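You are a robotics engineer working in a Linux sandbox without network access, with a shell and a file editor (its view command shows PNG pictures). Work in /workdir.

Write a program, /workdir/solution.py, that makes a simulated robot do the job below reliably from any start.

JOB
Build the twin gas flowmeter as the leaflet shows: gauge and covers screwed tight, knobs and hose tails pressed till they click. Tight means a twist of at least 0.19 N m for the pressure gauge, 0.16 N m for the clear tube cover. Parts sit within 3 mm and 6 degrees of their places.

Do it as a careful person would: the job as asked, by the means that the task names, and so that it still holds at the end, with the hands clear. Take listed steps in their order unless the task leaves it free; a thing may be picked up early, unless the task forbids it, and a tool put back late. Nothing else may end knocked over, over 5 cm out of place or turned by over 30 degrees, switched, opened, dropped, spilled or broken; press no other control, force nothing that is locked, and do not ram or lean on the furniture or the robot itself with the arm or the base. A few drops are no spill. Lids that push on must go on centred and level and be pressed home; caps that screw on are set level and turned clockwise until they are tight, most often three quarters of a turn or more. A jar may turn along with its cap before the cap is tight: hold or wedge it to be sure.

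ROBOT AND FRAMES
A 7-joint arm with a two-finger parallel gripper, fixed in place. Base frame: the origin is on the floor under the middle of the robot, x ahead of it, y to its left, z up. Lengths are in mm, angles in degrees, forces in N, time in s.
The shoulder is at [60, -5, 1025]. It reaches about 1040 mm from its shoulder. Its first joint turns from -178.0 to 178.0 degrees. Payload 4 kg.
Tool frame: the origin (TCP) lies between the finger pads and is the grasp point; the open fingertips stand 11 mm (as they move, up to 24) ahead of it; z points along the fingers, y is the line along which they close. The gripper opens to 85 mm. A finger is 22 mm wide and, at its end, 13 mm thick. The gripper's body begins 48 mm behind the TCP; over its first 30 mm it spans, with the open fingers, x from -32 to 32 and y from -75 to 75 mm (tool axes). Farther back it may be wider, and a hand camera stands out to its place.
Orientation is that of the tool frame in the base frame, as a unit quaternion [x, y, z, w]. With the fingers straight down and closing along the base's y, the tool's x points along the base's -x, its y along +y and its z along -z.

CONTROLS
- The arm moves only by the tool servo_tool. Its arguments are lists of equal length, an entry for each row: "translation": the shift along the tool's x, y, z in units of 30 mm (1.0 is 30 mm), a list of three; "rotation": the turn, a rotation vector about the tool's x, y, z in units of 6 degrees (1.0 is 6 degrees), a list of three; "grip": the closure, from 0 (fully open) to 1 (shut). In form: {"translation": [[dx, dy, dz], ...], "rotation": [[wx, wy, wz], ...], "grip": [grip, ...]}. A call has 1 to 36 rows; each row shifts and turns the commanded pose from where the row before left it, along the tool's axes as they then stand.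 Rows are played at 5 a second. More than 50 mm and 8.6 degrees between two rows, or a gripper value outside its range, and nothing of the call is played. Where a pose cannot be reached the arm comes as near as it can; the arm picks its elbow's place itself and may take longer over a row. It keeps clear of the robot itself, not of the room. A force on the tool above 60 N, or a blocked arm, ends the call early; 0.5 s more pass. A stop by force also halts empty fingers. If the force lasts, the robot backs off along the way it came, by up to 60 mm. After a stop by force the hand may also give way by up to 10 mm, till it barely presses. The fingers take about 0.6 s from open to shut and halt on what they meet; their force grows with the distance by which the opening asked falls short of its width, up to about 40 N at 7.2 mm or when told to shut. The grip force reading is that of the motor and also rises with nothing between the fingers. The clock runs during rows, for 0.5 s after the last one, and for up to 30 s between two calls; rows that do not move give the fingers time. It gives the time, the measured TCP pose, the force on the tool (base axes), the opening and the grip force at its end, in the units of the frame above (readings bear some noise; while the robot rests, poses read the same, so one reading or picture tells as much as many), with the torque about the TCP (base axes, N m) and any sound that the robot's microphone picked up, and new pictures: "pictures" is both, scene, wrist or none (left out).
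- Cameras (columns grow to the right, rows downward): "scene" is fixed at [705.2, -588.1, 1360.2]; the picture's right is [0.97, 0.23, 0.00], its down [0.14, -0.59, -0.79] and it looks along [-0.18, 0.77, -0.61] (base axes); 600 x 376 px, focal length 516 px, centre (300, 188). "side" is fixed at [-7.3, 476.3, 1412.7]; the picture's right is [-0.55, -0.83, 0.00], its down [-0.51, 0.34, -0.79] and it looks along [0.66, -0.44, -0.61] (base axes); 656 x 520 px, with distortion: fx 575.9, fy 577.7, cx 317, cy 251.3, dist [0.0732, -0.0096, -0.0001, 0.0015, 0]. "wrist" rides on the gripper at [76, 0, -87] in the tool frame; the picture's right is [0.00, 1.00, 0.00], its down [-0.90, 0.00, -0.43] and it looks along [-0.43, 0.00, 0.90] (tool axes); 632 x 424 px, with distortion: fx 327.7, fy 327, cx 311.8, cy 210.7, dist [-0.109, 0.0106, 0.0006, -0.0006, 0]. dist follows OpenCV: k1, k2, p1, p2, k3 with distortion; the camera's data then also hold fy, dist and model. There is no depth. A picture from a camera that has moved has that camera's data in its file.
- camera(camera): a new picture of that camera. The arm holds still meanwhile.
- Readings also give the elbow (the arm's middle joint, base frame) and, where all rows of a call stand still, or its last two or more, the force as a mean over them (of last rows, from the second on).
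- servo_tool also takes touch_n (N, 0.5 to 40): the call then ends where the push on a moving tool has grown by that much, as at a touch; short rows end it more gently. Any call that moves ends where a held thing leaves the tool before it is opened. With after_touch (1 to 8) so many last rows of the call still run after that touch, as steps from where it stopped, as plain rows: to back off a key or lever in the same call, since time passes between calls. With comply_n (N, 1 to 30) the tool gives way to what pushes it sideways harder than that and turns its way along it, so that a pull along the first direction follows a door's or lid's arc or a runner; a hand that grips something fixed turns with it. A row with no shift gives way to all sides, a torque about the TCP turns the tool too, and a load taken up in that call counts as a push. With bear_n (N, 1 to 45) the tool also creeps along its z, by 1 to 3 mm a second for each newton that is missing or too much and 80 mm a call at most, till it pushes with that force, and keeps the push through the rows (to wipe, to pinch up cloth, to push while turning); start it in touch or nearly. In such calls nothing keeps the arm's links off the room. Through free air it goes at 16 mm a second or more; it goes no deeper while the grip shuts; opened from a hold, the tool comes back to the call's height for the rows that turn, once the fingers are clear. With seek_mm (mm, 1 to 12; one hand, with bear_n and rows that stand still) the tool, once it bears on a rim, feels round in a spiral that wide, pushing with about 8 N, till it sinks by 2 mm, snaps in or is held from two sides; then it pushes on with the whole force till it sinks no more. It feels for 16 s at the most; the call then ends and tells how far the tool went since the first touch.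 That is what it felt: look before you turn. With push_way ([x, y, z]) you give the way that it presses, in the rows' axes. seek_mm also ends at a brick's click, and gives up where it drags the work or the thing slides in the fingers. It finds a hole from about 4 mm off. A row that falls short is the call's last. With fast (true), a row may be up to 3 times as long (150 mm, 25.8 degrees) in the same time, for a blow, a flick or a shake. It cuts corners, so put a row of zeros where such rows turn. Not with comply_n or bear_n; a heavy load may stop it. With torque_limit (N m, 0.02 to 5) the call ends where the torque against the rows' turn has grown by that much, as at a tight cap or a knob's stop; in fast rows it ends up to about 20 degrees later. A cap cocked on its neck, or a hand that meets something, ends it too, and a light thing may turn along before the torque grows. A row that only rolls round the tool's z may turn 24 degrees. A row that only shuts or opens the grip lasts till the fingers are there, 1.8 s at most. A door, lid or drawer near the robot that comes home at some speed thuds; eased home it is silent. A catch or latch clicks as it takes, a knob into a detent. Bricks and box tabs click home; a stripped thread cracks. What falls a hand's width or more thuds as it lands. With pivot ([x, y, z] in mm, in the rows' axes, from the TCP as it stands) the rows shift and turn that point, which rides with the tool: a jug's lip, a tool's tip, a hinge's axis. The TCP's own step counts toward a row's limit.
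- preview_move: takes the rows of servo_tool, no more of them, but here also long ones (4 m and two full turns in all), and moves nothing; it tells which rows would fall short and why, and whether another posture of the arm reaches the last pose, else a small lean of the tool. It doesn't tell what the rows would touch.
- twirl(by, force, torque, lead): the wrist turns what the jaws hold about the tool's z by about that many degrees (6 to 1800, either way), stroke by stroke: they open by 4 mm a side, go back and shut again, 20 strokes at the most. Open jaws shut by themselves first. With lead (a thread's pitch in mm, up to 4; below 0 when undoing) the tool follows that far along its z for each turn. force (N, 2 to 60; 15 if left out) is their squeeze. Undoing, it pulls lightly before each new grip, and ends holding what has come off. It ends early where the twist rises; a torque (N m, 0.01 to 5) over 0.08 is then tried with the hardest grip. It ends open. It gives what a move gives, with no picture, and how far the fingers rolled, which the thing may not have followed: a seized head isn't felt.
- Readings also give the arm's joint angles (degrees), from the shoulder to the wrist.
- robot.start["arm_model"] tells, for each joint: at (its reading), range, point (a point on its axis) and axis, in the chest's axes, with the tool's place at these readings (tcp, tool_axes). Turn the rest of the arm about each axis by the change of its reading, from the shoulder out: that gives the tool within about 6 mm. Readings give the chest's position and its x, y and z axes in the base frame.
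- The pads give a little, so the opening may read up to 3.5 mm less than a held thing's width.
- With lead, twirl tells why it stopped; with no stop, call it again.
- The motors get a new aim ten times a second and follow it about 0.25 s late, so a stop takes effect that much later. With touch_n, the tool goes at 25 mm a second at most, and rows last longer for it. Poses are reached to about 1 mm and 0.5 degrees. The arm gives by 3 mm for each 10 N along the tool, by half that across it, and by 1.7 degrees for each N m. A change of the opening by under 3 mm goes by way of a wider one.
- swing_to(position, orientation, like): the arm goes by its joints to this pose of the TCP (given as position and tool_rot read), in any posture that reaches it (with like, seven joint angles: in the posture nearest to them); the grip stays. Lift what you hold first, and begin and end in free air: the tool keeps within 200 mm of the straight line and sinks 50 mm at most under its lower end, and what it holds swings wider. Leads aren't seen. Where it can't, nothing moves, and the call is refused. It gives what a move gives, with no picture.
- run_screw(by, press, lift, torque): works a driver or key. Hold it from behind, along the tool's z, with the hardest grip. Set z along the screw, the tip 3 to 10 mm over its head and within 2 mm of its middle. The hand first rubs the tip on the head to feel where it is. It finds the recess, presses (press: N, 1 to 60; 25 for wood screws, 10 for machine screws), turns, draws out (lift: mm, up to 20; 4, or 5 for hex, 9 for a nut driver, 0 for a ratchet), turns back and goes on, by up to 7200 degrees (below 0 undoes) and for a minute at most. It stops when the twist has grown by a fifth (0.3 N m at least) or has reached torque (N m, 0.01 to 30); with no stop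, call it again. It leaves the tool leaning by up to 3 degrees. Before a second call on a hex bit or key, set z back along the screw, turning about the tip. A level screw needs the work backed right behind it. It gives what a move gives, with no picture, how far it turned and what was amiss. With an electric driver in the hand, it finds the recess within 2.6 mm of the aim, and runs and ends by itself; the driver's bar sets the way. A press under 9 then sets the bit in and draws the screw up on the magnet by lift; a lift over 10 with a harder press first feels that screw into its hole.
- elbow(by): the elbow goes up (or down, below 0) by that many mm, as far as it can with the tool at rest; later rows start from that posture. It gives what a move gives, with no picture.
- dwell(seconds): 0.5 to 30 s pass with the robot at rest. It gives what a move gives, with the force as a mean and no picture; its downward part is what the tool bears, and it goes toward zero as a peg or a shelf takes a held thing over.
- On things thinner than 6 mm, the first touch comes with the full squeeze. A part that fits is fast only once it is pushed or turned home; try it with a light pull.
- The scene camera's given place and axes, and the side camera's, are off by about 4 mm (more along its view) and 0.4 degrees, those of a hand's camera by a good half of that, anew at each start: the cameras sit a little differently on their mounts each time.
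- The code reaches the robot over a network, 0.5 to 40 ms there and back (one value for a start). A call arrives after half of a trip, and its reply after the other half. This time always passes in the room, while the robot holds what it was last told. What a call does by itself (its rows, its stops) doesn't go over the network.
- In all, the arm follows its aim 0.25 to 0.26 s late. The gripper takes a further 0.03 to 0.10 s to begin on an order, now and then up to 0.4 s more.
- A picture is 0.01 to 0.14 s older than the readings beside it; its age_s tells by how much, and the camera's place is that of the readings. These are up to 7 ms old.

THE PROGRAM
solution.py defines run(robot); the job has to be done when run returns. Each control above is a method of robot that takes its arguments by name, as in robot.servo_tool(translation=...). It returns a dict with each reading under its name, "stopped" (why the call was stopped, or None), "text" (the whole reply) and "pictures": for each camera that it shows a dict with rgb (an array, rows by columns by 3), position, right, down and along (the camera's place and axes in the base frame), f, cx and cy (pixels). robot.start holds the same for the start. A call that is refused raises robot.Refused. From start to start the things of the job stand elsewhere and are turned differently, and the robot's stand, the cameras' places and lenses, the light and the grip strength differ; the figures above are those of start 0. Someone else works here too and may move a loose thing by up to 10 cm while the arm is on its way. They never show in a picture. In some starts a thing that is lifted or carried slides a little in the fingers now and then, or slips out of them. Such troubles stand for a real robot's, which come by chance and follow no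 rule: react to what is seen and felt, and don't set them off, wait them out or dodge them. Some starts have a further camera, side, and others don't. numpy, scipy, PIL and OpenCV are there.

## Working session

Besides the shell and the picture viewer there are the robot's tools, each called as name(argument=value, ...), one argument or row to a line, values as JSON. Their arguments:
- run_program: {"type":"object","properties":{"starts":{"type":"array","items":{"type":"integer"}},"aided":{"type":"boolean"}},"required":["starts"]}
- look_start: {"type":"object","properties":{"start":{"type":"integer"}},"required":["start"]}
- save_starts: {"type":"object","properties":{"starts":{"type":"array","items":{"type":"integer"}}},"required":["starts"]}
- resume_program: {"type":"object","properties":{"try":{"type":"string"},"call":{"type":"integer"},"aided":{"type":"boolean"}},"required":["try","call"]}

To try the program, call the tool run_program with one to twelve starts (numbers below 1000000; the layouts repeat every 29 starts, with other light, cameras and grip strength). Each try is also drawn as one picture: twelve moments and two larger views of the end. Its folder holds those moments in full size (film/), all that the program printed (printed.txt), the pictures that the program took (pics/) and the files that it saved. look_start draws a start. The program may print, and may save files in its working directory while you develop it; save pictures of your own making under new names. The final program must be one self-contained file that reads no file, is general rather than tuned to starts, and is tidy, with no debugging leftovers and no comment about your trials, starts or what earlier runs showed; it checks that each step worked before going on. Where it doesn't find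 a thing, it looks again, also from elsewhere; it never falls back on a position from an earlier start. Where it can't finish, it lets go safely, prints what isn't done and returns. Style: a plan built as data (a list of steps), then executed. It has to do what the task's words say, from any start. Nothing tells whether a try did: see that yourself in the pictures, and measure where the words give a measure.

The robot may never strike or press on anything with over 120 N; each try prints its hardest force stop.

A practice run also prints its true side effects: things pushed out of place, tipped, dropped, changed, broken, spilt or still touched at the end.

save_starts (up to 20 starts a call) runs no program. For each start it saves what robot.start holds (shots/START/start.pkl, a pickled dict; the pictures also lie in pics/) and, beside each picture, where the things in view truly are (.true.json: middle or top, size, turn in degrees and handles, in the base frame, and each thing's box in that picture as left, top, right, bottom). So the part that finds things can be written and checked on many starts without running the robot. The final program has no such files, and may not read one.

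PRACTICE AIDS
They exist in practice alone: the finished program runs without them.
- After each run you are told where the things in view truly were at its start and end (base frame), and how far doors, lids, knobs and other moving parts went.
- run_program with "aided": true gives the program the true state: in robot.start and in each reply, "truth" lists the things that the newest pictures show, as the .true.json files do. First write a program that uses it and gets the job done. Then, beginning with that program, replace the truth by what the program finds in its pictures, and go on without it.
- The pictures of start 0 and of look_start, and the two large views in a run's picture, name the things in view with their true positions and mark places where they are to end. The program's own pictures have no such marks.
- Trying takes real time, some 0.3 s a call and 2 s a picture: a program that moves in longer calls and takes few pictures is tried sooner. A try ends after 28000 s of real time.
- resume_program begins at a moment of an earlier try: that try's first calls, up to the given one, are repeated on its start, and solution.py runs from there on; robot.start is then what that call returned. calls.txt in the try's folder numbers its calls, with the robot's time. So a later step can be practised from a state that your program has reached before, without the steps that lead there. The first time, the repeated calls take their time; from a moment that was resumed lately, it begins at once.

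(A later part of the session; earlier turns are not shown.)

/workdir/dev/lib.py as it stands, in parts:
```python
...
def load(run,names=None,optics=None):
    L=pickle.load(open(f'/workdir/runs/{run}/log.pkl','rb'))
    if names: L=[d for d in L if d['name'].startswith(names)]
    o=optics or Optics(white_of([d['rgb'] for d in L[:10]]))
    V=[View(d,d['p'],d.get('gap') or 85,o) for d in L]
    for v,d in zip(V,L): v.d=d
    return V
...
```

```bash
cd /workdir/dev; ./lg 027_start210 'SETBACK|study|sight|take <|STOP|force' 190 | cut -c1-190 | head -70; python - <<'E'
import pickle
L=pickle.load(open('/workdir/runs/027_start210/log.pkl','rb')); seen={}
for d in L[:25]:
    for t in d['truth']: seen.setdefault((t['name'],tuple(round(x/10) for x in t['centre'])),(d['n'],t['centre'],t['tilt']))
for k,v in sorted(seen.items()): print(k[0],v)
E
```

```text
 0 #0 take <stopper [525. 592. 750.] s89 >
 1167 #3 sight <stopper [525. 592. 750.] s89 err[-0.3 0.4 -0.1] t90> .. m0.57
 1177 #10 take <stopper [525. 592. 750.] s89 err[-0.3 0.4 -0.1] t90> => T(P[523. 591. 769.] az43 t15 > P[365. 551. 769.] az136 t14 w21+13 ) (2s)
 1188 #16 foot [371.2 546. 749.8] az136 F [0.4, 0.1, 0.5] Tz -0.01 [0.02, 0.0] gap 21.0 q [-13 -3 53 83] STOP 4
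 1202 #27 study <stopper [364. 553. 750.] s90 err[-0.9 0.8 -0.3] t90> => [<stopper [365. 553. 750.] s91 err[-0. 0.5 -0.] t90> 0.45] m0.46 (1s)
 1205 #30 sight <stopper [365. 552. 750.] s91 err[0.3 0. -0.1] t90> .. m0.47
 1215 #37 take <stopper [365. 552. 750.] s91 err[0.3 0. -0.1] t90> => T(P[355. 562. 769.] az136 t-30 > P[321. 532. 764.] az-13 t61 w21+13 ) (1s)
 1231 #44 foot [337.9 526.6 739.6] az-13 F [0.3, -0.7, 0.2] Tz -0.01 [-0.03, 0.0] gap 20.2 q [9 54 70 -138] STOP 5
 1248 #54 study <stopper [338. 527. 749.] s0 err[-0.1 -0.4 -0.6] t0> => [<stopper [338. 527. 750.] s0 err[-0.3 -0.1 -0.1] t0> 0.61] m0.61 (1s)
 1259 #58 sight <stopper [338. 527. 750.] s0 err[-0.2 -0.1 -0.1] t0> .. m0.57
 1268 #65 take <stopper [338. 527. 750.] s0 err[-0.2 -0.1 -0.1] t0> => T(P[331. 527. 775.] az2 t35 > P[877. 177. 890.] az12 t35 w21+13 ) (1s)
 1285 #74 foot [884.1 176.8 851.] az12 F [0.3, 0.4, -0.6] Tz -0.01 [0.02, 0.05] gap 20.7 q [-23 30 37 -15] STOP 17
 1340 #94 /screw_on/bring/take/sight SETBACK the tube cover is no longer where it was
 1498 #160 study <cover [442. 712. 757.] s90 err[-1. 1.7 -2.4] t91> => [<cover [442. 711. 760.] s90 err[-1. 0.8 0.6] t91> 0.48] m0.48 (3s)
 1512 #169 study <cover [529. 332. 777.] s90 err[0.4 -1. -1.1] t91> => [<cover [530. 332. 779.] s90 err[0.8 -0.8 0.9] t91> 0.52] m0.52 (9s)
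 1527 #172 sight <cover [530. 332. 778.] s90 err[0.6 -1.2 0.4] t91> .. m0.57
 1534 #177 tcp [532. 321.4 799.7] az-76 F [0.1, 0.3, 0.9] Tz 0.0 [0.03, 0.0] gap 49.1 q [14 -63 61 -45] STOP 5
 1534 #177 /screw_on/bring/turn_over/set_out/take SETBACK the fingers met something beside the tube cover
 1692 #244 study <cover [529. 332. 777.] s90 err[0.5 -0.9 -0.8] t91> => [<cover [530. 332. 779.] s90 err[0.7 -0.9 0.8] t91> 0.52] m0.52 (6s)
 1703 #247 sight <cover [529. 332. 778.] s90 err[0.4 -1. 0.4] t91> .. m0.55
 1709 #251 tcp [533. 321.5 800.] az-76 F [0.1, -0.1, 1.2] Tz -0.02 [0.02, 0.0] gap 49.2 q [15 -63 62 -46] STOP 4
 1709 #251 /screw_on/bring/turn_over/set_out/take SETBACK the fingers met something beside the tube cover
 1874 #323 study <cover [529. 332. 778.] s90 err[0.3 -0.7 -0.4] t91> => [<cover [530. 332. 778.] s91 err[0.8 -1.5 0.2] t91> 0.49] m0.50 (6s)
 1901 #331 study <stopper [849. 347. 750.] s56 err[-35.5 168.9 -110.9] t0> => [<stopper [857. 350. 750.] s91 err[-28.4 172. -110.5] t0> 0.14] m0.14 (1s)
 1919 #341 study <stopper [651. 560. 750.] s55 err[-112.9 416.8 -110.8] t0> => [<stopper [654. 571. 751.] s90 err[-110. 427.6 -110.4] t0> 0.16] m0.16 (1s)
 2015 #383 study <stopper [754. 123. 788.] s53 err[-9.9 -19.7 -72.8] t0> => [<stopper [757. 133. 788.] s52 err[-6.7 -10. -73.] t0> 0.09] m0.09 (3s)
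 2031 #392 study <stopper [352. 228. 750.] s91 err[-412.3 84.8 -110.5] t0> => [<stopper [352. 233. 750.] s53 err[-411.6 89.8 -110.8] t0> 0.03] m0.06 (1s)
 2040 #399 study <stopper [275. 336. 750.] s90 err[-489.3 193. -110.5] t0> => [<stopper [266. 340. 750.] s54 err[-498.4 197.2 -110.8] t0> 0.07] m0.07 (1s)
 2048 #405 study <stopper [305. 280. 750.] s91 err[-458.7 136.7 -110.5] t0> => [<stopper [313. 289. 750.] s51 err[-451.5 145.8 -110.7] t0> 0.12] m0.12 (1s)
 2048 #405 /recover/find_missing SETBACK not in sight: stopper
 2148 #456 sight <stopper [764. 144. 861.] s0 err[-0.2 0.6 -0.] t0> .. m0.57
 2158 #463 take <stopper [764. 144. 861.] s0 err[-0.2 0.6 -0.] t0> => T(P[765. 144. 886.] az12 t15 > P[765. 144. 890.] az12 t15 w21+13 )
 2159 #464 foot [763.7 142.9 851.1] az12 F [-0.2, 0.9, 1.4] Tz -0.01 [-0.02, -0.01] gap 20.9 q [-22 22 59 -10] STOP 5
 2205 #483 sight <cover [530. 333. 778.] s90 err[0.6 -0.4 0.1] t91> .. m0.57
 2213 #488 tcp [530.9 322.1 801.1] az-75 F [0.1, -0.2, 1.0] Tz 0.0 [0.03, -0.01] gap 49.1 q [-14 -39 47 -60] STOP 4
 2213 #488 /screw_on/bring/turn_over/set_out/take SETBACK the fingers met something beside the tube cover
 2373 #555 study <cover [530. 332. 777.] s90 err[0.5 -0.9 -1.2] t91> => [<cover [529. 332. 778.] s90 err[0.3 -0.8 0.3] t91> 0.52] m0.52 (9s)
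 2386 #558 sight <cover [530. 333. 778.] s90 err[0.5 -0.4 0.2] t91> .. m0.58
 2393 #562 tcp [532.3 321.3 799.3] az-76 F [1.3, -0.4, -0.5] Tz -0.01 [-0.01, -0.01] gap 49.2 q [14 -63 61 -45] STOP 5
 2393 #562 /screw_on/bring/turn_over/set_out/take SETBACK the fingers met something beside the tube cover
 2551 #630 study <cover [530. 332. 776.] s89 err[0.6 -1. -2.1] t91> => [<cover [529. 332. 780.] s89 err[0.3 -0.8 1.6] t91> 0.49] m0.49 (6s)
 2568 #637 sight <cover [530. 332. 779.] s89 err[0.8 -0.9 1.3] t91> .. m0.54 (1s)
 2576 #641 tcp [532.9 321.2 798.9] az-75 F [0.6, 0.0, -0.3] Tz 0.0 [0.0, 0.01] gap 49.3 q [7 -57 58 -48] STOP 4
 2576 #641 /screw_on/bring/turn_over/set_out/take SETBACK the fingers met something beside the tube cover
brass hose tail (3, [295.0, 450.0, 747.0], 90)
brass hose tail (3, [588.0, -147.0, 7.0], 90)
clear tube cover (3, [443.0, 710.0, 759.0], 91)
clear tube cover (3, [529.0, 333.0, 778.0], 91)
gas block (3, [827.0, 148.0, 768.0], 0)
green valve knob (3, [480.0, 540.0, 769.0], 0)
green valve knob (3, [564.0, 345.0, 769.0], 0)
pressure gauge (3, [823.0, 161.0, 803.0], 0)
red float (3, [460.0, 573.0, 745.0], 90)
red float (3, [763.0, 143.0, 808.0], 0)
rubber seal cup (3, [509.0, 260.0, 769.0], 0)
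rubber seal cup (3, [624.0, 362.0, 769.0], 0)
scale tube (3, [763.0, 143.0, 819.0], 0)
scale tube (3, [885.0, 178.0, 819.0], 0)
white tube stopper (51, [338.0, 527.0, 750.0], 0)
white tube stopper (22, [365.0, 552.0, 750.0], 90)
white tube stopper (3, [525.0, 592.0, 750.0], 90)
white tube stopper (3, [764.0, 143.0, 861.0], 0)
white tube stopper (86, [885.0, 178.0, 861.0], 0)
```

```bash
cd /workdir/dev; cat build.sh; wc -l src/*; ls /workdir; cat src/i_job.py
```

```text
#!/bin/bash
cd /workdir/dev; cat src/*.py > ../solution.py; [ "$1" = final ] || cat hook.py >> ../solution.py; [ -n "$2" ] && echo "$2" >> ../solution.py; python -m py_compile ../solution.py; rm -rf ../__pycache__
   22 src/a_head.py
  172 src/b_geom.py
  145 src/c_parts.py
  315 src/d_view.py
  345 src/e_bench.py
  296 src/f_plan.py
  108 src/g_arm.py
  169 src/h_eye.py
  311 src/i_job.py
 1883 total
dev
pics
runs
shots
solution.py
start0
v
# ---------------------------------------------------------------- the work

PITCH = 1.5
ATTEMPTS = 7            # at any one step
ANY_SLANT = (0, 90, -90, 180)
TURNINGS = (((0,), FINGER_MARGIN), ((90, -90), FINGER_MARGIN), (ANY_SLANT, SNUG_MARGIN))    # slants to reach; room
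FEELING = [radius * heading(azimuth) for radius, step in ((0, 360), (1.2, 60), (2.4, 45), (0, 360))
           for azimuth in range(0, 360, step)]


class Job:
    """The handling of the parts."""

    def __init__(self, robot):
        self.arm, self.bench = Arm(robot), Bench()
        self.lookout = Lookout(self.arm, self.bench)

    def has_done(self, step):
        return bool(self.bench.fitted(step.kind, step.side) if step.kind else self.bench.firm)

    def survey(self, *_):
        self.lookout.survey()

    # -- taking and putting down

    def take(self, part, plan):
        """Looks at a part, plans with `plan` how to move it, and closes the fingers on it; None if there is no way."""
        arm, kind, transfer = self.arm, part.kind, plan()
        if transfer:
            self.lookout.sight(part, transfer.pick.R)
            transfer = plan()
        if not transfer:
            return None
        arm.travel(transfer.pick.raised(35), Obstacles(self.bench), transfer.opening)
        self.bench.parts.remove(part)
        arm.glide(np.zeros(3), transfer.pick.p, (15, 6, 2, 0), 5)
        if arm.pose.p[2] > transfer.pick.p[2] + 2.5:
            raise Setback(f"the fingers met something beside the {kind.name}")
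        arm.set_fingers(0)
        if not -4.5 - transfer.give < arm.gap - transfer.width < 3:
            arm.set_fingers(transfer.opening)
            raise Setback(f"the fingers did not close on the {kind.name}")
        arm.held, arm.width = part.gripped(arm.pose), transfer.width
        return transfer

    def carry(self, goal):
        self.arm.lift(8 + SLIDE + self.arm.held.kind.sunk, 6)
        self.arm.travel(goal, Obstacles(self.bench))

    def let_go(self, play=RELEASE_PLAY):
        """Opens the fingers and takes them off the part; gives the part as it was left."""
        arm = self.arm
        part, arm.held = arm.held.carried(arm.pose), None
        arm.set_fingers(arm.width + play)
        arm.lift(30, 8)
        return part

    def put_down(self, place):
        self.carry(place.raised(12 + SLIDE))
        self.arm.glide(np.zeros(3), place.p, (5, -6), 2)
        return self.let_go(WIDE_PLAY)

    def nudge(self, part, start, end, shift):
        """Slides a part along with the shut fingers; gives it as it is then expected to be."""
        arm = self.arm
        arm.travel(start.raised(35), Obstacles(self.bench), 1.0)
        self.bench.parts.remove(part)
        if arm.glide(np.zeros(3), start.p, (15, 6, 2, 0), 4):
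            arm.move(end, 3, touch_n=2.5)
        arm.move(arm.pose.shifted(-4 * unit(shift)), 4)
        arm.lift(30, 8)
        return Part(part.kind, part.pose.shifted(shift))

    def find_again(self, part):
        found, score = self.lookout.study(part)
        if score < convincing(part.kind):
            raise Setback(f"the {part.kind.name} did not stay where it was put")
        self.bench.parts.append(found)
        return found

    def set_out(self, part, slants, margin):
        """Moves a part into the open so that it rests at one of `slants`; None if there is no way."""
        transfer = self.take(part, lambda: plan_turning(self.bench, part, slants, margin))
        return transfer and self.find_again(self.put_down(transfer.place))

    def turn_over(self, part, make_room=True):
        """Brings a part a step nearer to standing upright in the open; gives it as it then rests."""
        bench = self.bench
        for turning in TURNINGS:
            if moved := self.set_out(part, *turning):
                return moved
        others = [other for other in bench.loose() if other is not part and norm(other.middle - part.middle) < 130]
        others = sorted(others, key=lambda other: norm((other.middle - part.middle)[:2]) - other.kind.height / 2)[:3]
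        if make_room and others and plan_turning(bench, part, *TURNINGS[-1], without=others):
            self.turn_over(others[0], make_room=False)
            return part
        if push := plan_nudge(bench, part):
            return self.find_again(self.nudge(part, *push))
        if moved := self.set_out(part, ANY_SLANT, BRUSHING_MARGIN):
            return moved
        raise Setback(f"the {part.kind.name} cannot be reached")

    def bring(self, kind, side):
        """Takes a loose part of a kind, standing it up first if need be, and holds it over or on its seat."""
        bench = self.bench
        part = max(bench.loose(kind), key=lambda p: p.upright * 500 + norm(p.pose.p - bench.seat(kind, -side))
                   - norm(p.pose.p - bench.seat(kind, side)))
        for _ in range(9):
            transfer = self.take(part, lambda: plan_fitting(bench, part, side)) if part.upright else None
            if transfer:
                if not bench.is_at_seat(part, side):
                    self.carry(self.presenting(bench.seat(kind, side) + approach_height(kind) * UP, transfer.place))
                return transfer
            part = self.turn_over(part)
        raise Setback(f"the {kind.name} cannot be brought to the block")

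    def presenting(self, foot, like):
        """The pose, turned like another, that has the held part upright with its foot at `foot`."""
        held = self.arm.held
        return holding(foot, azimuth_of(like.R), lean_of(held.axis), held.pose.p)

    # -- fitting

    def lower(self, mouth, rim, touch):
        """Brings the held part's foot down to just over the height `rim`; False if it meets something."""
        arm = self.arm
        heights = np.r_[np.arange(arm.foot[2] - rim - 25, 14, -25), 9, 6, 3.5, 1.5]
        return arm.glide(arm.held.pose.p, lifted(mouth[:2], rim), heights[heights < arm.foot[2] - rim], touch)

    def press(self, level, force):
        """Pushes the held part's foot down towards a height, with about this force at the most."""
        return self.arm.lift(level - self.arm.foot[2], 1.25, touch_n=force)

    def enter(self, mouth, depth, forces):
        """Pushes the held part into its seat by up to `depth`, feeling round if it lands on the rim."""
        arm, kind, rim = self.arm, self.arm.held.kind, mouth[2]
        arm.clicked = False
        for offset in FEELING:
            if self.lower(mouth + offset, rim, forces[0]):
                self.press(mouth[2] - depth, forces[0])
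            for force in forces[1:]:
                self.press(mouth[2] - depth, force)
            if kind.clicks and not arm.clicked and arm.foot[2] < rim - 4.5:
                self.press(mouth[2] - depth, 1.5 * forces[-1])
            if arm.clicked if kind.clicks else arm.foot[2] < rim - 3:
                return
            rim = max(rim, arm.foot[2])
            if not arm.lift(min(depth, 13), 2, touch_n=5):
                self.press(mouth[2] - depth, forces[-1])
                return
        raise Setback(f"the {kind.name} does not go in")

    def confirm(self, kind, side, run_down=False):
        """Lets go, looks whether the part sits in its place, and notes it as fitted.

        A part that has been `run_down` its whole thread is known to be at the right height.
        """
        self.let_go()
        seat, part = self.bench.seat(kind, side), self.lookout.inspect(kind, side)
        if not (part and norm((part.pose.p - seat)[:2]) <= 3 and slant_of(part.axis) <= 6
                and (run_down or part.pose.p[2] <= seat[2] + 2.5)):
            raise Setback(f"the {kind.name} does not sit in its place")
        self.bench.parts.append(Part(kind, Pose(seat, np.eye(3)), side))

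    def push_in(self, kind, side):
        """Presses a part into or onto its seat."""
        self.bring(kind, side)
        self.enter(self.bench.mouth(kind, side), kind.travel + 10, (4, 12))
        self.confirm(kind, side)

    def drop_in(self, kind, side):
        """Sets a float into the mouth of its tube and lets it slide down."""
        self.bring(kind, side)
        self.enter(self.bench.mouth(kind, side), kind.pad_floor - 1.5, (2.5,))
        self.confirm(kind, side)

    def screw_on(self, kind, side):
        """Sets a part on its thread and turns it clockwise, stroke by stroke, until it is tight."""
        arm, mouth = self.arm, self.bench.mouth(kind, side)
        transfer = self.bring(kind, side)
        self.start_thread(mouth, transfer)
        (low, high), rim, turned = transfer.sweep, min(arm.foot[2], mouth[2]), 0.0
        start, left = self.presenting(lifted(mouth[:2], rim), transfer.place), kind.travel + rim - mouth[2]
        for _ in range(3 + int(360 * (kind.travel / PITCH + 3) / max(high - low, 10))):
            span = transfer.leeway(arm.pose)[0]
            tight = not self.stroke(mouth, span) and self.tighten(mouth, transfer)
            unused = transfer.leeway(arm.pose)[0]
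            turned += span - unused
            if tight:
                return self.confirm(kind, side, PITCH * turned / 360 > kind.travel - 2)
            arm.set_fingers(kind.width + RELEASE_PLAY + 2)
            level = start.raised(-min(PITCH * turned / 360, left))
            back = [level.turned(a, mouth) for a in np.linspace(low + unused, high, 2 + int((high - low) / 7.5))]
            arm.follow(back)
            arm.move(back[-1])
            arm.set_fingers(0)
        raise Setback(f"the {kind.name} does not get tight")

    def start_thread(self, mouth, transfer):
        """Sets the held part on its thread and turns it a little, feeling round until it holds against a light pull."""
        arm, kind, aim = self.arm, self.arm.held.kind, mouth
        for offset in FEELING[1:]:
            if self.lower(aim, mouth[2], 3) and self.press(mouth[2] - kind.travel - 3, 3):
                raise Setback(f"the {kind.name} meets no thread")
            push = arm.force * [1, 1, 0]
            way = 1.5 * unit(push) * (norm(push) > 2.5)
            if arm.foot[2] < mouth[2] + SLIDE + 2:
                back = min(transfer.leeway(arm.pose)[1], 30)
                arm.follow([arm.pose.turned(a, mouth) for a in np.linspace(0, back, 6)])
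                self.stroke(mouth, min(transfer.leeway(arm.pose)[0], 40))
            aim = arm.foot + way if way.any() else mouth + offset
            if not arm.move(arm.pose.shifted(way + 6 * UP), 2, touch_n=4) and arm.foot[2] < mouth[2] + SLIDE + 2:
                return
        raise Setback(f"the {kind.name} does not catch its thread")

    def stroke(self, centre, span):
        """Turns the held part clockwise by `span`, bearing on it lightly; False if the torque rises before that."""
        arm = self.arm
        arm.lift(-1.5, 2)
        swept = np.linspace(0, span, 2 + int(abs(span) / 7))[1:]
        return arm.follow([arm.pose.turned(-a, centre).raised(-PITCH * a / 360) for a in swept], torque_limit=0.12)

    def tighten(self, centre, transfer):
        """Creeps on clockwise while it can; tells whether the torque has stayed well above what counts as tight."""
        arm, twist, firm = self.arm, self.arm.held.kind.twist, 0
        for _ in range(20):
            if transfer.leeway(arm.pose)[0] < 0:
                break
            arm.move(arm.pose.turned(-1.5, centre), rest=2)
            if norm(arm.force[:2]) > 8:
                break
            torque = arm.torque[2] + np.cross(arm.pose.p - centre, arm.force)[2] / 1000
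            firm = firm + 1 if torque > twist + 0.08 else 0
            if firm >= 3 or torque > 2.6 * twist:
                return True
        return False

    # -- after a setback

    def empty_hand(self):
        """Puts down what the hand holds, or leaves it where it is fast, and lifts the hand clear."""
        arm = self.arm
        if arm.held and not arm.lift(15, 3, touch_n=5):
            self.let_go()
        if arm.held:
            tilts = sorted((wrapped(lean_of(arm.held.axis) - slant) for slant in ANY_SLANT),
                           key=lambda tilt: abs(tilt - lean_of(arm.pose.R[2])))
            obstacles = Obstacles(self.bench)
            spots = self.bench.free_spots(arm.held.carried(arm.pose), obstacles)
            place = plan_set_down(arm.held, arm.width, tilts[0], spots, obstacles)[1]
            if not place:
                raise Setback(f"there is no room to put the {arm.held.kind.name} down")
            self.put_down(place)
        arm.rise()

    def recover(self, plan):
        """Gets back to knowing where everything is; a part that has ended up on its seat is taken on from there."""
        bench = self.bench
        self.empty_hand()
        if not bench.firm:
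            return
        views = self.lookout.take_stock()
        step = next(step for step in plan if not self.has_done(step))
        part = step.kind in bench.missing() and self.lookout.inspect(step.kind, step.side)
        if part:
            bench.parts.append(Part(part.kind, Pose(part.pose.p, np.eye(3)), step.side if part.kind is FLOAT else 0))
        for side in (-1, 1):
            self.lookout.check_column(side)
        self.lookout.find_missing(views)


@dataclass(frozen=True)
class Step:
    words: str
    action: callable
    kind: Kind = None
    side: int = 1


PLAN = [Step("find the block and the parts", Job.survey),
        Step("screw the pressure gauge tight", Job.screw_on, GAUGE)] + [
    Step(words.format(which), action, kind, side)
    for words, action, kind in (("press the {} valve knob till it clicks", Job.push_in, KNOB),
                                ("press the {} hose tail till it clicks", Job.push_in, TAIL),
                                ("seat the {} seal cup", Job.push_in, CUP),
                                ("stand the {} scale tube in its cup", Job.push_in, TUBE),
                                ("drop the {} float into its tube", Job.drop_in, FLOAT),
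                                ("put the stopper on the {} tube", Job.push_in, STOPPER),
                                ("screw the {} tube cover tight", Job.screw_on, COVER))
    for which, side in (("left", -1), ("right", 1))]


def run(robot):
    job, setbacks, upset = Job(robot), Counter(), False
    while (due := [step for step in PLAN if not job.has_done(step)]) and setbacks[due[0]] < ATTEMPTS:
        step = due[0]
        try:
            if upset:
                job.recover(PLAN)
            else:
                step.action(job, step.kind, step.side)
            upset = False
        except (Setback, robot.Refused) as setback:
            print(f"{step.words}: {setback}")
            setbacks[step] += 1
            upset = True
    for _ in range(2):
        with suppress(Setback, robot.Refused):
            job.empty_hand()
            break
    print("Not done: " + "; ".join(step.words for step in due) if due else "The flowmeter is built.")
```

```bash
cd /workdir/dev; cat src/a_head.py src/f_plan.py
```

```text
"""Builds the twin gas flowmeter from its loose parts, by hand camera and touch.

Lengths are in mm, angles in degrees, forces in N and torques in N m.
"""
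from collections import Counter
from contextlib import suppress
from dataclasses import dataclass, field
from functools import cached_property, lru_cache
from itertools import combinations, product, takewhile

import cv2
import numpy as np
from scipy import ndimage
from scipy.spatial.transform import Rotation

UP = np.array([0.0, 0.0, 1.0])


class Setback(Exception):
    """Something did not work out; the step may be tried again."""


# ---------------------------------------------------------------- choosing grips, viewpoints and paths

LOOK_MARGIN, TRAVEL_MARGIN, FINGER_MARGIN, SNUG_MARGIN, BRUSHING_MARGIN = 12.0, 15.0, 2.5, 0.8, -1.5
WIDE_PLAY, RELEASE_PLAY, SNUG_PLAY = 13.0, 7.0, 4.0
HANDY_REACH = 790.0
SKEWS = (90, 20, -20, 40, -40, 65, -65)     # angles to a lying part at which it may be taken in a tight place
SLIDE = 8.0             # how far a part may have slid down in the fingers unnoticed


@dataclass
class Transfer:
    """How a part is taken and where it is put."""
    pick: Pose
    place: Pose
    opening: float
    width: float
    sweep: tuple = (0, 0)   # how far the hand may turn from `place` about the part, either way
    give: float = 0.0       # how much narrower than `width` the part gets if the fingers square it

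    def leeway(self, pose):
        """How far the hand may still turn from a pose: clockwise, and back."""
        low, high = self.sweep
        angle = wrapped(azimuth_of(pose.R) - azimuth_of(self.place.R) - (low + high) / 2)
        return (high - low) / 2 + angle, (high - low) / 2 - angle


def foot_in_hand(kind, axis, stretch, width, floors, asides=range(-14, 15), overhang=0.0):
    """Where a part's foot should be in the tool frame for the longest hold, and that hold's length.

    `axis` is the part's in the tool frame. The middle of the `stretch` that may be held comes to one of `asides`
    from the pads' middle. `floors` pairs each tilt that the tool will have with the height that the pads must
    then keep over the part's lowest point. A hold may lie past the pads' ends by `overhang`.
    """
    (low, high), tip = stretch, fingertip(width)
    middles = np.array([(x, 0, tip - depth) for x in asides for depth in np.arange(-6, 24, 0.5)])
    feet = middles - (low + high) / 2 * axis
    spine = feet[:, None] + np.linspace(0, kind.height, 12)[:, None] * axis
    allowed = ((abs(spine[..., 0]) > 22) | (spine[..., 2] > tip - PAD_LENGTH - 8)).all(1)       # clear of the links
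    for tilt, floor in floors:
        up = tool_up(tilt)
        lowest = min(np.array([side * PAD_HALF_WIDTH, 0, tip]) @ up for side in (1, -1))
        allowed &= lowest - feet @ up + lift_of(kind, np.array([norm(np.cross(axis, up)), 0, axis @ up])) >= floor
    half, along = (high - low) / 2, axis
    if abs(axis[1]) > 0.7:
        half, along = min(kind.body[0][0], kind.body[-1][0]), tool_up(floors[0][0])
    line = middles[:, None] + np.arange(0.25 - half, half, 0.5)[:, None] * along
    inside = (ramp(PAD_HALF_WIDTH - abs(line[..., 0]), 0, 4) * ramp(tip + overhang - line[..., 2], 0, 1)
              * ramp(line[..., 2] - tip + PAD_LENGTH - 8, 0, 1))
    hold = inside.sum(1) / 2 * allowed
    centring = abs((line[..., 0] * inside).sum(1) / (inside.sum(1) + 1e-9)) + abs(tip - 11 - middles[:, 2]) / 4
    best = (np.minimum(hold, 24) - 0.05 * centring).argmax()
    return feet[best], hold[best]


def strain(pose, points, obstacles, headroom, margin=FINGER_MARGIN):
    """How awkward a pose of the hand is; infinite where it is not to be had."""
    free = min(ease(pose), ease(pose.raised(headroom)))
    room = obstacles.clearance(pose.to_world(points)) if free > 0 else -1
    if room < margin:
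        return np.inf
    return max(0, 8 - room) ** 2 / 5 + max(0, 20 - free) / 10


def round_about(point, step):
    return bearing(point - SHOULDER) + np.arange(-180, 181, step)


def holding(foot, azimuth, tilt, foot_in_tool):
    R = attitude(azimuth, tilt)
    return Pose(foot - R @ foot_in_tool, R)


def easiest(poses, *conditions):
    costs = [strain(pose, *conditions) for pose in poses]
    costs = [cost + abs(joints_for(pose)[6]) / 300 if cost < np.inf else cost for cost, pose in zip(costs, poses)]
    return min(costs), poses[int(np.argmin(costs))]


def cheapest(options):
    return min(options, key=lambda option: option[0])


def best_pick(part, azimuths, tilt, foot, width, obstacles, margin=FINGER_MARGIN):
    """The cost, the pose and the opening of the easiest way to get the fingers round a part."""
    poses, options = [holding(part.pose.p, azimuth, tilt, foot) for azimuth in azimuths], []
    for play in (WIDE_PLAY, RELEASE_PLAY, SNUG_PLAY)[:2 + (margin < FINGER_MARGIN)]:
        opening = min(width + play, FULL_GAP)
        cost, pose = easiest(poses, hand_points(width, opening), obstacles, 30, margin)
        options.append((cost + 25 / play - 25 / WIDE_PLAY, pose, opening))
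    return cheapest(options)


def best_sweep(poses, points, obstacles, headroom, travel):
    """Of poses round a screwed part, the widest free run and the pose in it at which to set the part on."""
    labels, count = ndimage.label([strain(pose, points, obstacles, travel) < 5 for pose in poses])
    if not count:
        return np.inf, None, None
    run = np.flatnonzero(labels == np.bincount(labels[labels > 0]).argmax())
    cost, place = easiest([poses[i] for i in run], points, obstacles, headroom)
    at, span = poses.index(place), 10 * (len(run) - 1)
    return cost + 400 / min(span + 1, 200), place, (10 * (run[0] - at), 10 * (run[-1] - at))


def approach_height(kind):
    """How far above its seat a part's foot is clear of everything that is fitted before it."""
    return (STOPPER.seat[2] + STOPPER.height - kind.seat[2] if kind is COVER else kind.travel) + 14


def plan_fitting(bench, part, side):
    """The best way to take an upright part to its seat, or None."""
    kind, seat = part.kind, bench.seat(part.kind, side)
    at_pick, at_seat = Obstacles(bench, [part], part.pose.p), Obstacles(bench, [part], seat)
    headroom, points = approach_height(kind), hand_points(kind.width + RELEASE_PLAY)
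    if kind is FLOAT:
        seat, headroom = bench.mouth(kind, side) - kind.pad_floor * UP, 20
    best, least, steepest = None, np.inf, 60
    for tilt, spare in product(range(0, 61, 5), (0, 3, 6)):
        foot, hold = foot_in_hand(kind, tool_up(tilt), kind.band, kind.width, [(tilt, kind.pad_floor + spare)])
        cost = tilt / 15 + 25 / max(hold, 0.1)
        if hold < 4 or cost >= least or tilt > steepest:
            continue
        poses = [holding(seat, azimuth, tilt, foot) for azimuth in round_about(seat, 10)]
        at_place, place, sweep = (best_sweep(poses, points, at_seat, headroom, kind.travel) if kind.twist
                                  else (*easiest(poses, points, at_seat, headroom), (0, 0)))
        if cost + at_place < least:
            steepest = min(steepest, max(tilt + 15, 45))
            at_start, pick, opening = best_pick(part, round_about(part.pose.p, 15), tilt, foot, kind.width, at_pick)
            if cost + at_place + at_start < least:
                best, least = Transfer(pick, place, opening, kind.width, sweep), cost + at_place + at_start
    return best


def can_be_stood_up(part, obstacles):
    """Whether there is room to take a lying part with the hand tilted far enough to set it upright."""
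    poses = [Pose(lifted(part.middle[:2], TABLE + 29), attitude(bearing(part.axis) + back, tilt))
             for back, tilt in ((180, 55), (0, -35))]
    return (obstacles.clearance(part.surface(), table=False) > 15
            and easiest(poses, hand_points(part.kind.width + WIDE_PLAY), obstacles, 30)[0] < 2)


def plan_set_down(held, width, tilt, spots, obstacles):
    """The cost and the pose of the best way to put a held part on one of the spots, with the tool at `tilt`."""
    kind, points, best = held.kind, hand_points(min(width + WIDE_PLAY, FULL_GAP)), (np.inf, None)
    for count, spot in enumerate(spots[:150:3]):
        poses = []
        for azimuth in round_about(spot, 15):
            rest = Part(kind, resting(kind, attitude(azimuth, tilt) @ held.axis, spot[:2], TABLE, kind.height / 2))
            if not rest.slanting or can_be_stood_up(rest, obstacles):
                pose = holding(rest.pose.p, azimuth, tilt, held.pose.p)
                poses.append(pose.raised(max(0, TABLE + 2.5 - pose.to_world(points)[:, 2].min())))
        if poses:
            best = cheapest([best, easiest(poses, points, obstacles, 40)])
        if best[0] < 1.5 + count / 4:
            break
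    return best


def ways_to_take(part, obstacles, snug):
    """Sets of azimuths from which the hand can close on a part, with the stretch that it holds and the width."""
    kind, (radius, *stretch) = part.kind, part.kind.bulk
    if part.upright and kind.clear:
        stretch = kind.band
    if not part.slanting:
        return [(np.r_[round_about(part.pose.p, 20), obstacles.squared_to(part.middle)], stretch, 2 * radius)]
    ways = [([bearing(part.axis) + side], stretch, 2 * radius) for side in (0, 180)]
    for skew in SKEWS if snug and abs(part.axis[2]) < 0.3 else ():
        across, along = abs(cos(skew)), abs(sin(skew))
        width = min(2 * kind.radius * across + kind.height * along, 2 * (kind.radius + PAD_HALF_WIDTH * along) / across)
        if width + SNUG_PLAY <= FULL_GAP and (skew == 90 or kind.height * along < 30):
            ways += [([bearing(part.axis) + skew + side], (0, kind.height), width) for side in (0, 180)]
    return ways


def picks_for_turning(part, slants, obstacles, margin):
    """Ways to take a part so that it can be put down at one of `slants` from upright, with their costs."""
    kind, snug = part.kind, margin < FINGER_MARGIN
    floors = (1.2, 3, 7, BLOCK_SLABS[0][2] + 1, TRAY_HEIGHT + 1) if snug else (1.5, 3, 6, 9)
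    asides = ([0], [-4], [4], [-7], [7], [-9], [9], [-14], [14]) if snug else (range(-14, 15),)
    for (azimuths, stretch, width), tilt in product(ways_to_take(part, obstacles, snug), range(-40, 61, 5)):
        axis = attitude(azimuths[0], tilt).T @ part.axis
        endwise, askew = abs(axis[1]) > 0.95, 0.2 < abs(axis[1]) <= 0.95
        afters = [wrapped(lean_of(axis) - slant) for slant in slants]
        afters = [max(tilt, 0)] if endwise else [tilt] if askew else afters
        afters = [after for after in afters if -42 < after < 62 and not (snug and abs(after - tilt) > 55)]
        handy = [azimuth for azimuth in azimuths if ease(Pose(part.middle + 15 * UP, attitude(azimuth, tilt))) > -8]
        for after, floor, aside in product(afters if handy else (), floors, asides[:1] if askew else asides):
            limits = [(tilt, floor), (after, -1.5 if kind is FLOAT else min(floor, 2.5))]
            foot, hold = foot_in_hand(kind, axis, stretch, width, limits, aside, snug * kind.radius / 7)
            if hold > 3:
                cost, pick, opening = best_pick(part, handy, tilt, foot, width, obstacles, margin)
                cost += 25 / hold + (abs(tilt) + abs(after)) / 30 + snug * abs(aside[0]) / 5 + 6 * askew
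                if cost < np.inf:
                    yield cost, pick, opening, width, after, askew * (width - min(2 * kind.bulk[0], kind.height))


def plan_turning(bench, part, slants, margin, without=()):
    """The best way to take a part and put it down in the open at one of `slants` from upright, or None."""
    obstacles = Obstacles(bench, [part, *without])
    picks = sorted(picks_for_turning(part, slants, obstacles, margin), key=lambda option: option[0])
    spots = bench.free_spots(part, obstacles) if picks else []
    best, least = None, np.inf
    for cost, pick, opening, width, after, give in picks[:8]:
        if cost < least - 1:
            at_place, place = plan_set_down(part.gripped(pick), width, after, spots, obstacles)
            if cost + at_place < least:
                best, least = Transfer(pick, place, opening, width, give=give), cost + at_place
    return best


def ways_out(bench, part):
    """Level shifts by which a part can slide out into the open."""
    obstacles, surface = Obstacles(bench, [part]), part.surface() + UP
    least = min(obstacles.clearance(surface, table=False), 0) - 1
    for azimuth in np.r_[obstacles.squared_to(part.middle), np.arange(0, 360, 30)]:
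        for shift in np.arange(10, 300, 10)[:, None] * heading(azimuth):
            room = obstacles.clearance(surface + shift, table=False)
            if room < least or not bench.is_over_table(part.middle + shift, -25):
                break
            if room > 20 and norm(shift) > 25 and norm((part.middle + shift - SHOULDER)[:2]) < HANDY_REACH:
                yield shift
                break


def plan_nudge(bench, part):
    """Where the shut fingers begin and end a push that slides a part towards the open, and its shift; or None."""
    points, obstacles, on_the_way = hand_points(0), Obstacles(bench), Obstacles(bench, [part])
    azimuths, options = np.r_[round_about(part.middle, 20), on_the_way.squared_to(part.middle)], []
    for shift, azimuth, tilt in product(ways_out(bench, part), azimuths, range(0, 46, 15)):
        way, R = unit(shift), attitude(azimuth, tilt)
        rear = part.middle + way * ((part.surface() - part.middle) @ way).min()
        for behind, aside in product((19, 35), (0, 6, -6, 11, -11)):
            tip = rear - behind * way + aside * np.cross(UP, way)
            start = Pose(lifted(tip[:2], part.bottom + 2 + PAD_HALF_WIDTH * sin(tilt)) - fingertip(0) * R[:, 2], R)
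            cost = norm(shift) / 40 + abs(aside) / 4 + tilt / 20 + strain(start, points, obstacles, 30, SNUG_MARGIN)
            if cost < np.inf:
                pushes = list(takewhile(lambda push: strain(start.shifted((behind - 12 + push) * way), points,
                                                            on_the_way, 30, SNUG_MARGIN) < np.inf,
                                        np.arange(0, norm(shift) + 1, 10)))
                if len(pushes) > 1:
                    options.append((cost + (norm(shift) - pushes[-1]) / 3, start,
                                    start.shifted((behind - 12 + pushes[-1]) * way), pushes[-1] * way))
    return cheapest(options)[1:] if options else None


def viewpoint(target, wish, distance, obstacles, screens, unlike=None, slant=0.0):
    """A free pose, turned as nearly like `wish` as may be, from which the camera has `target` in plain sight.

    If it can be, the line of sight is at least `slant` from the vertical and well away from that of the view `unlike`.
    """
    options = []
    for R in [wish] + [attitude(azimuth, tilt) for azimuth in round_about(target, 20) for tilt in range(-30, 61, 10)]:
        sight = R @ CAMERA_AXES @ unit(np.array([0, -0.1, 1]))
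        apart = np.degrees(np.arccos(min(sight @ unit(target - unlike.camera().p), 1))) if unlike else 90
        hidden = screens.clearance(target - np.arange(15, 160, 5)[:, None] * sight) < 8
        cost = norm(spin_of(wish.T @ R)) + 12 * (max(0, slant - slant_of(-sight)) + max(0, 35 - apart)) + 400 * hidden
        options += [(cost + further, Pose(target - (distance + further) * sight - R @ CAMERA_AT, R))
                    for further in (0, 20, 45, 80, 130)]
    for _, pose in sorted(options, key=lambda option: option[0]):
        if (ease(pose) > 3 and joints_for(pose)[5] > 28
                and obstacles.clearance(pose.to_world(hand_points(FULL_GAP))) > LOOK_MARGIN):
            return pose
    raise Setback("there is no place to look from")


def straight(start, goal, step):
    """Poses along the straight way, close enough together for one row each."""
    about = spin_of(start.R.T @ goal.R)
    count = 1 + int(max(norm(goal.p - start.p) / step, norm(about) / 8))
    return [Pose(start.p + (goal.p - start.p) * i / count, start.R @ spin(about * i / count))
            for i in range(1, count + 1)]


def between(start, goal):
    """Poses along the joints' straight way, close enough together for one row each."""
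    a, b = joints_for(start), joints_for(goal)
    count = 1 + int(max(norm(goal.p - start.p) / 25, abs(a - b).max() / 6, norm(spin_of(start.R.T @ goal.R)) / 6))
    return [pose_for(a + (b - a) * i / count) for i in range(1, count + 1)]


def route(start, goal, obstacles, hand, load):
    """The lowest free way up, across and down for the points of the hand and its load: its two corners, or None."""
    def room(pose):
        return obstacles.clearance(np.vstack([pose.to_world(hand), pose.to_world(load) - SLIDE * UP]))

    def climbs(low, high):
        least = min(room(low) - 0.5, 5)
        return all(room(within_reach(low.raised(rise))) > least for rise in np.arange(10, high.p[2] - low.p[2], 10))

    for level in np.arange(min(start.p[2], goal.p[2]), TABLE + 440, 12):
        first, last = (within_reach(pose.raised(max(0, level - pose.p[2]))) for pose in (start, goal))
        if (all(room(pose) > TRAVEL_MARGIN for pose in [first, last] + between(first, last))
                and climbs(start, first) and climbs(goal, last)):
            return first, last
    return None
```

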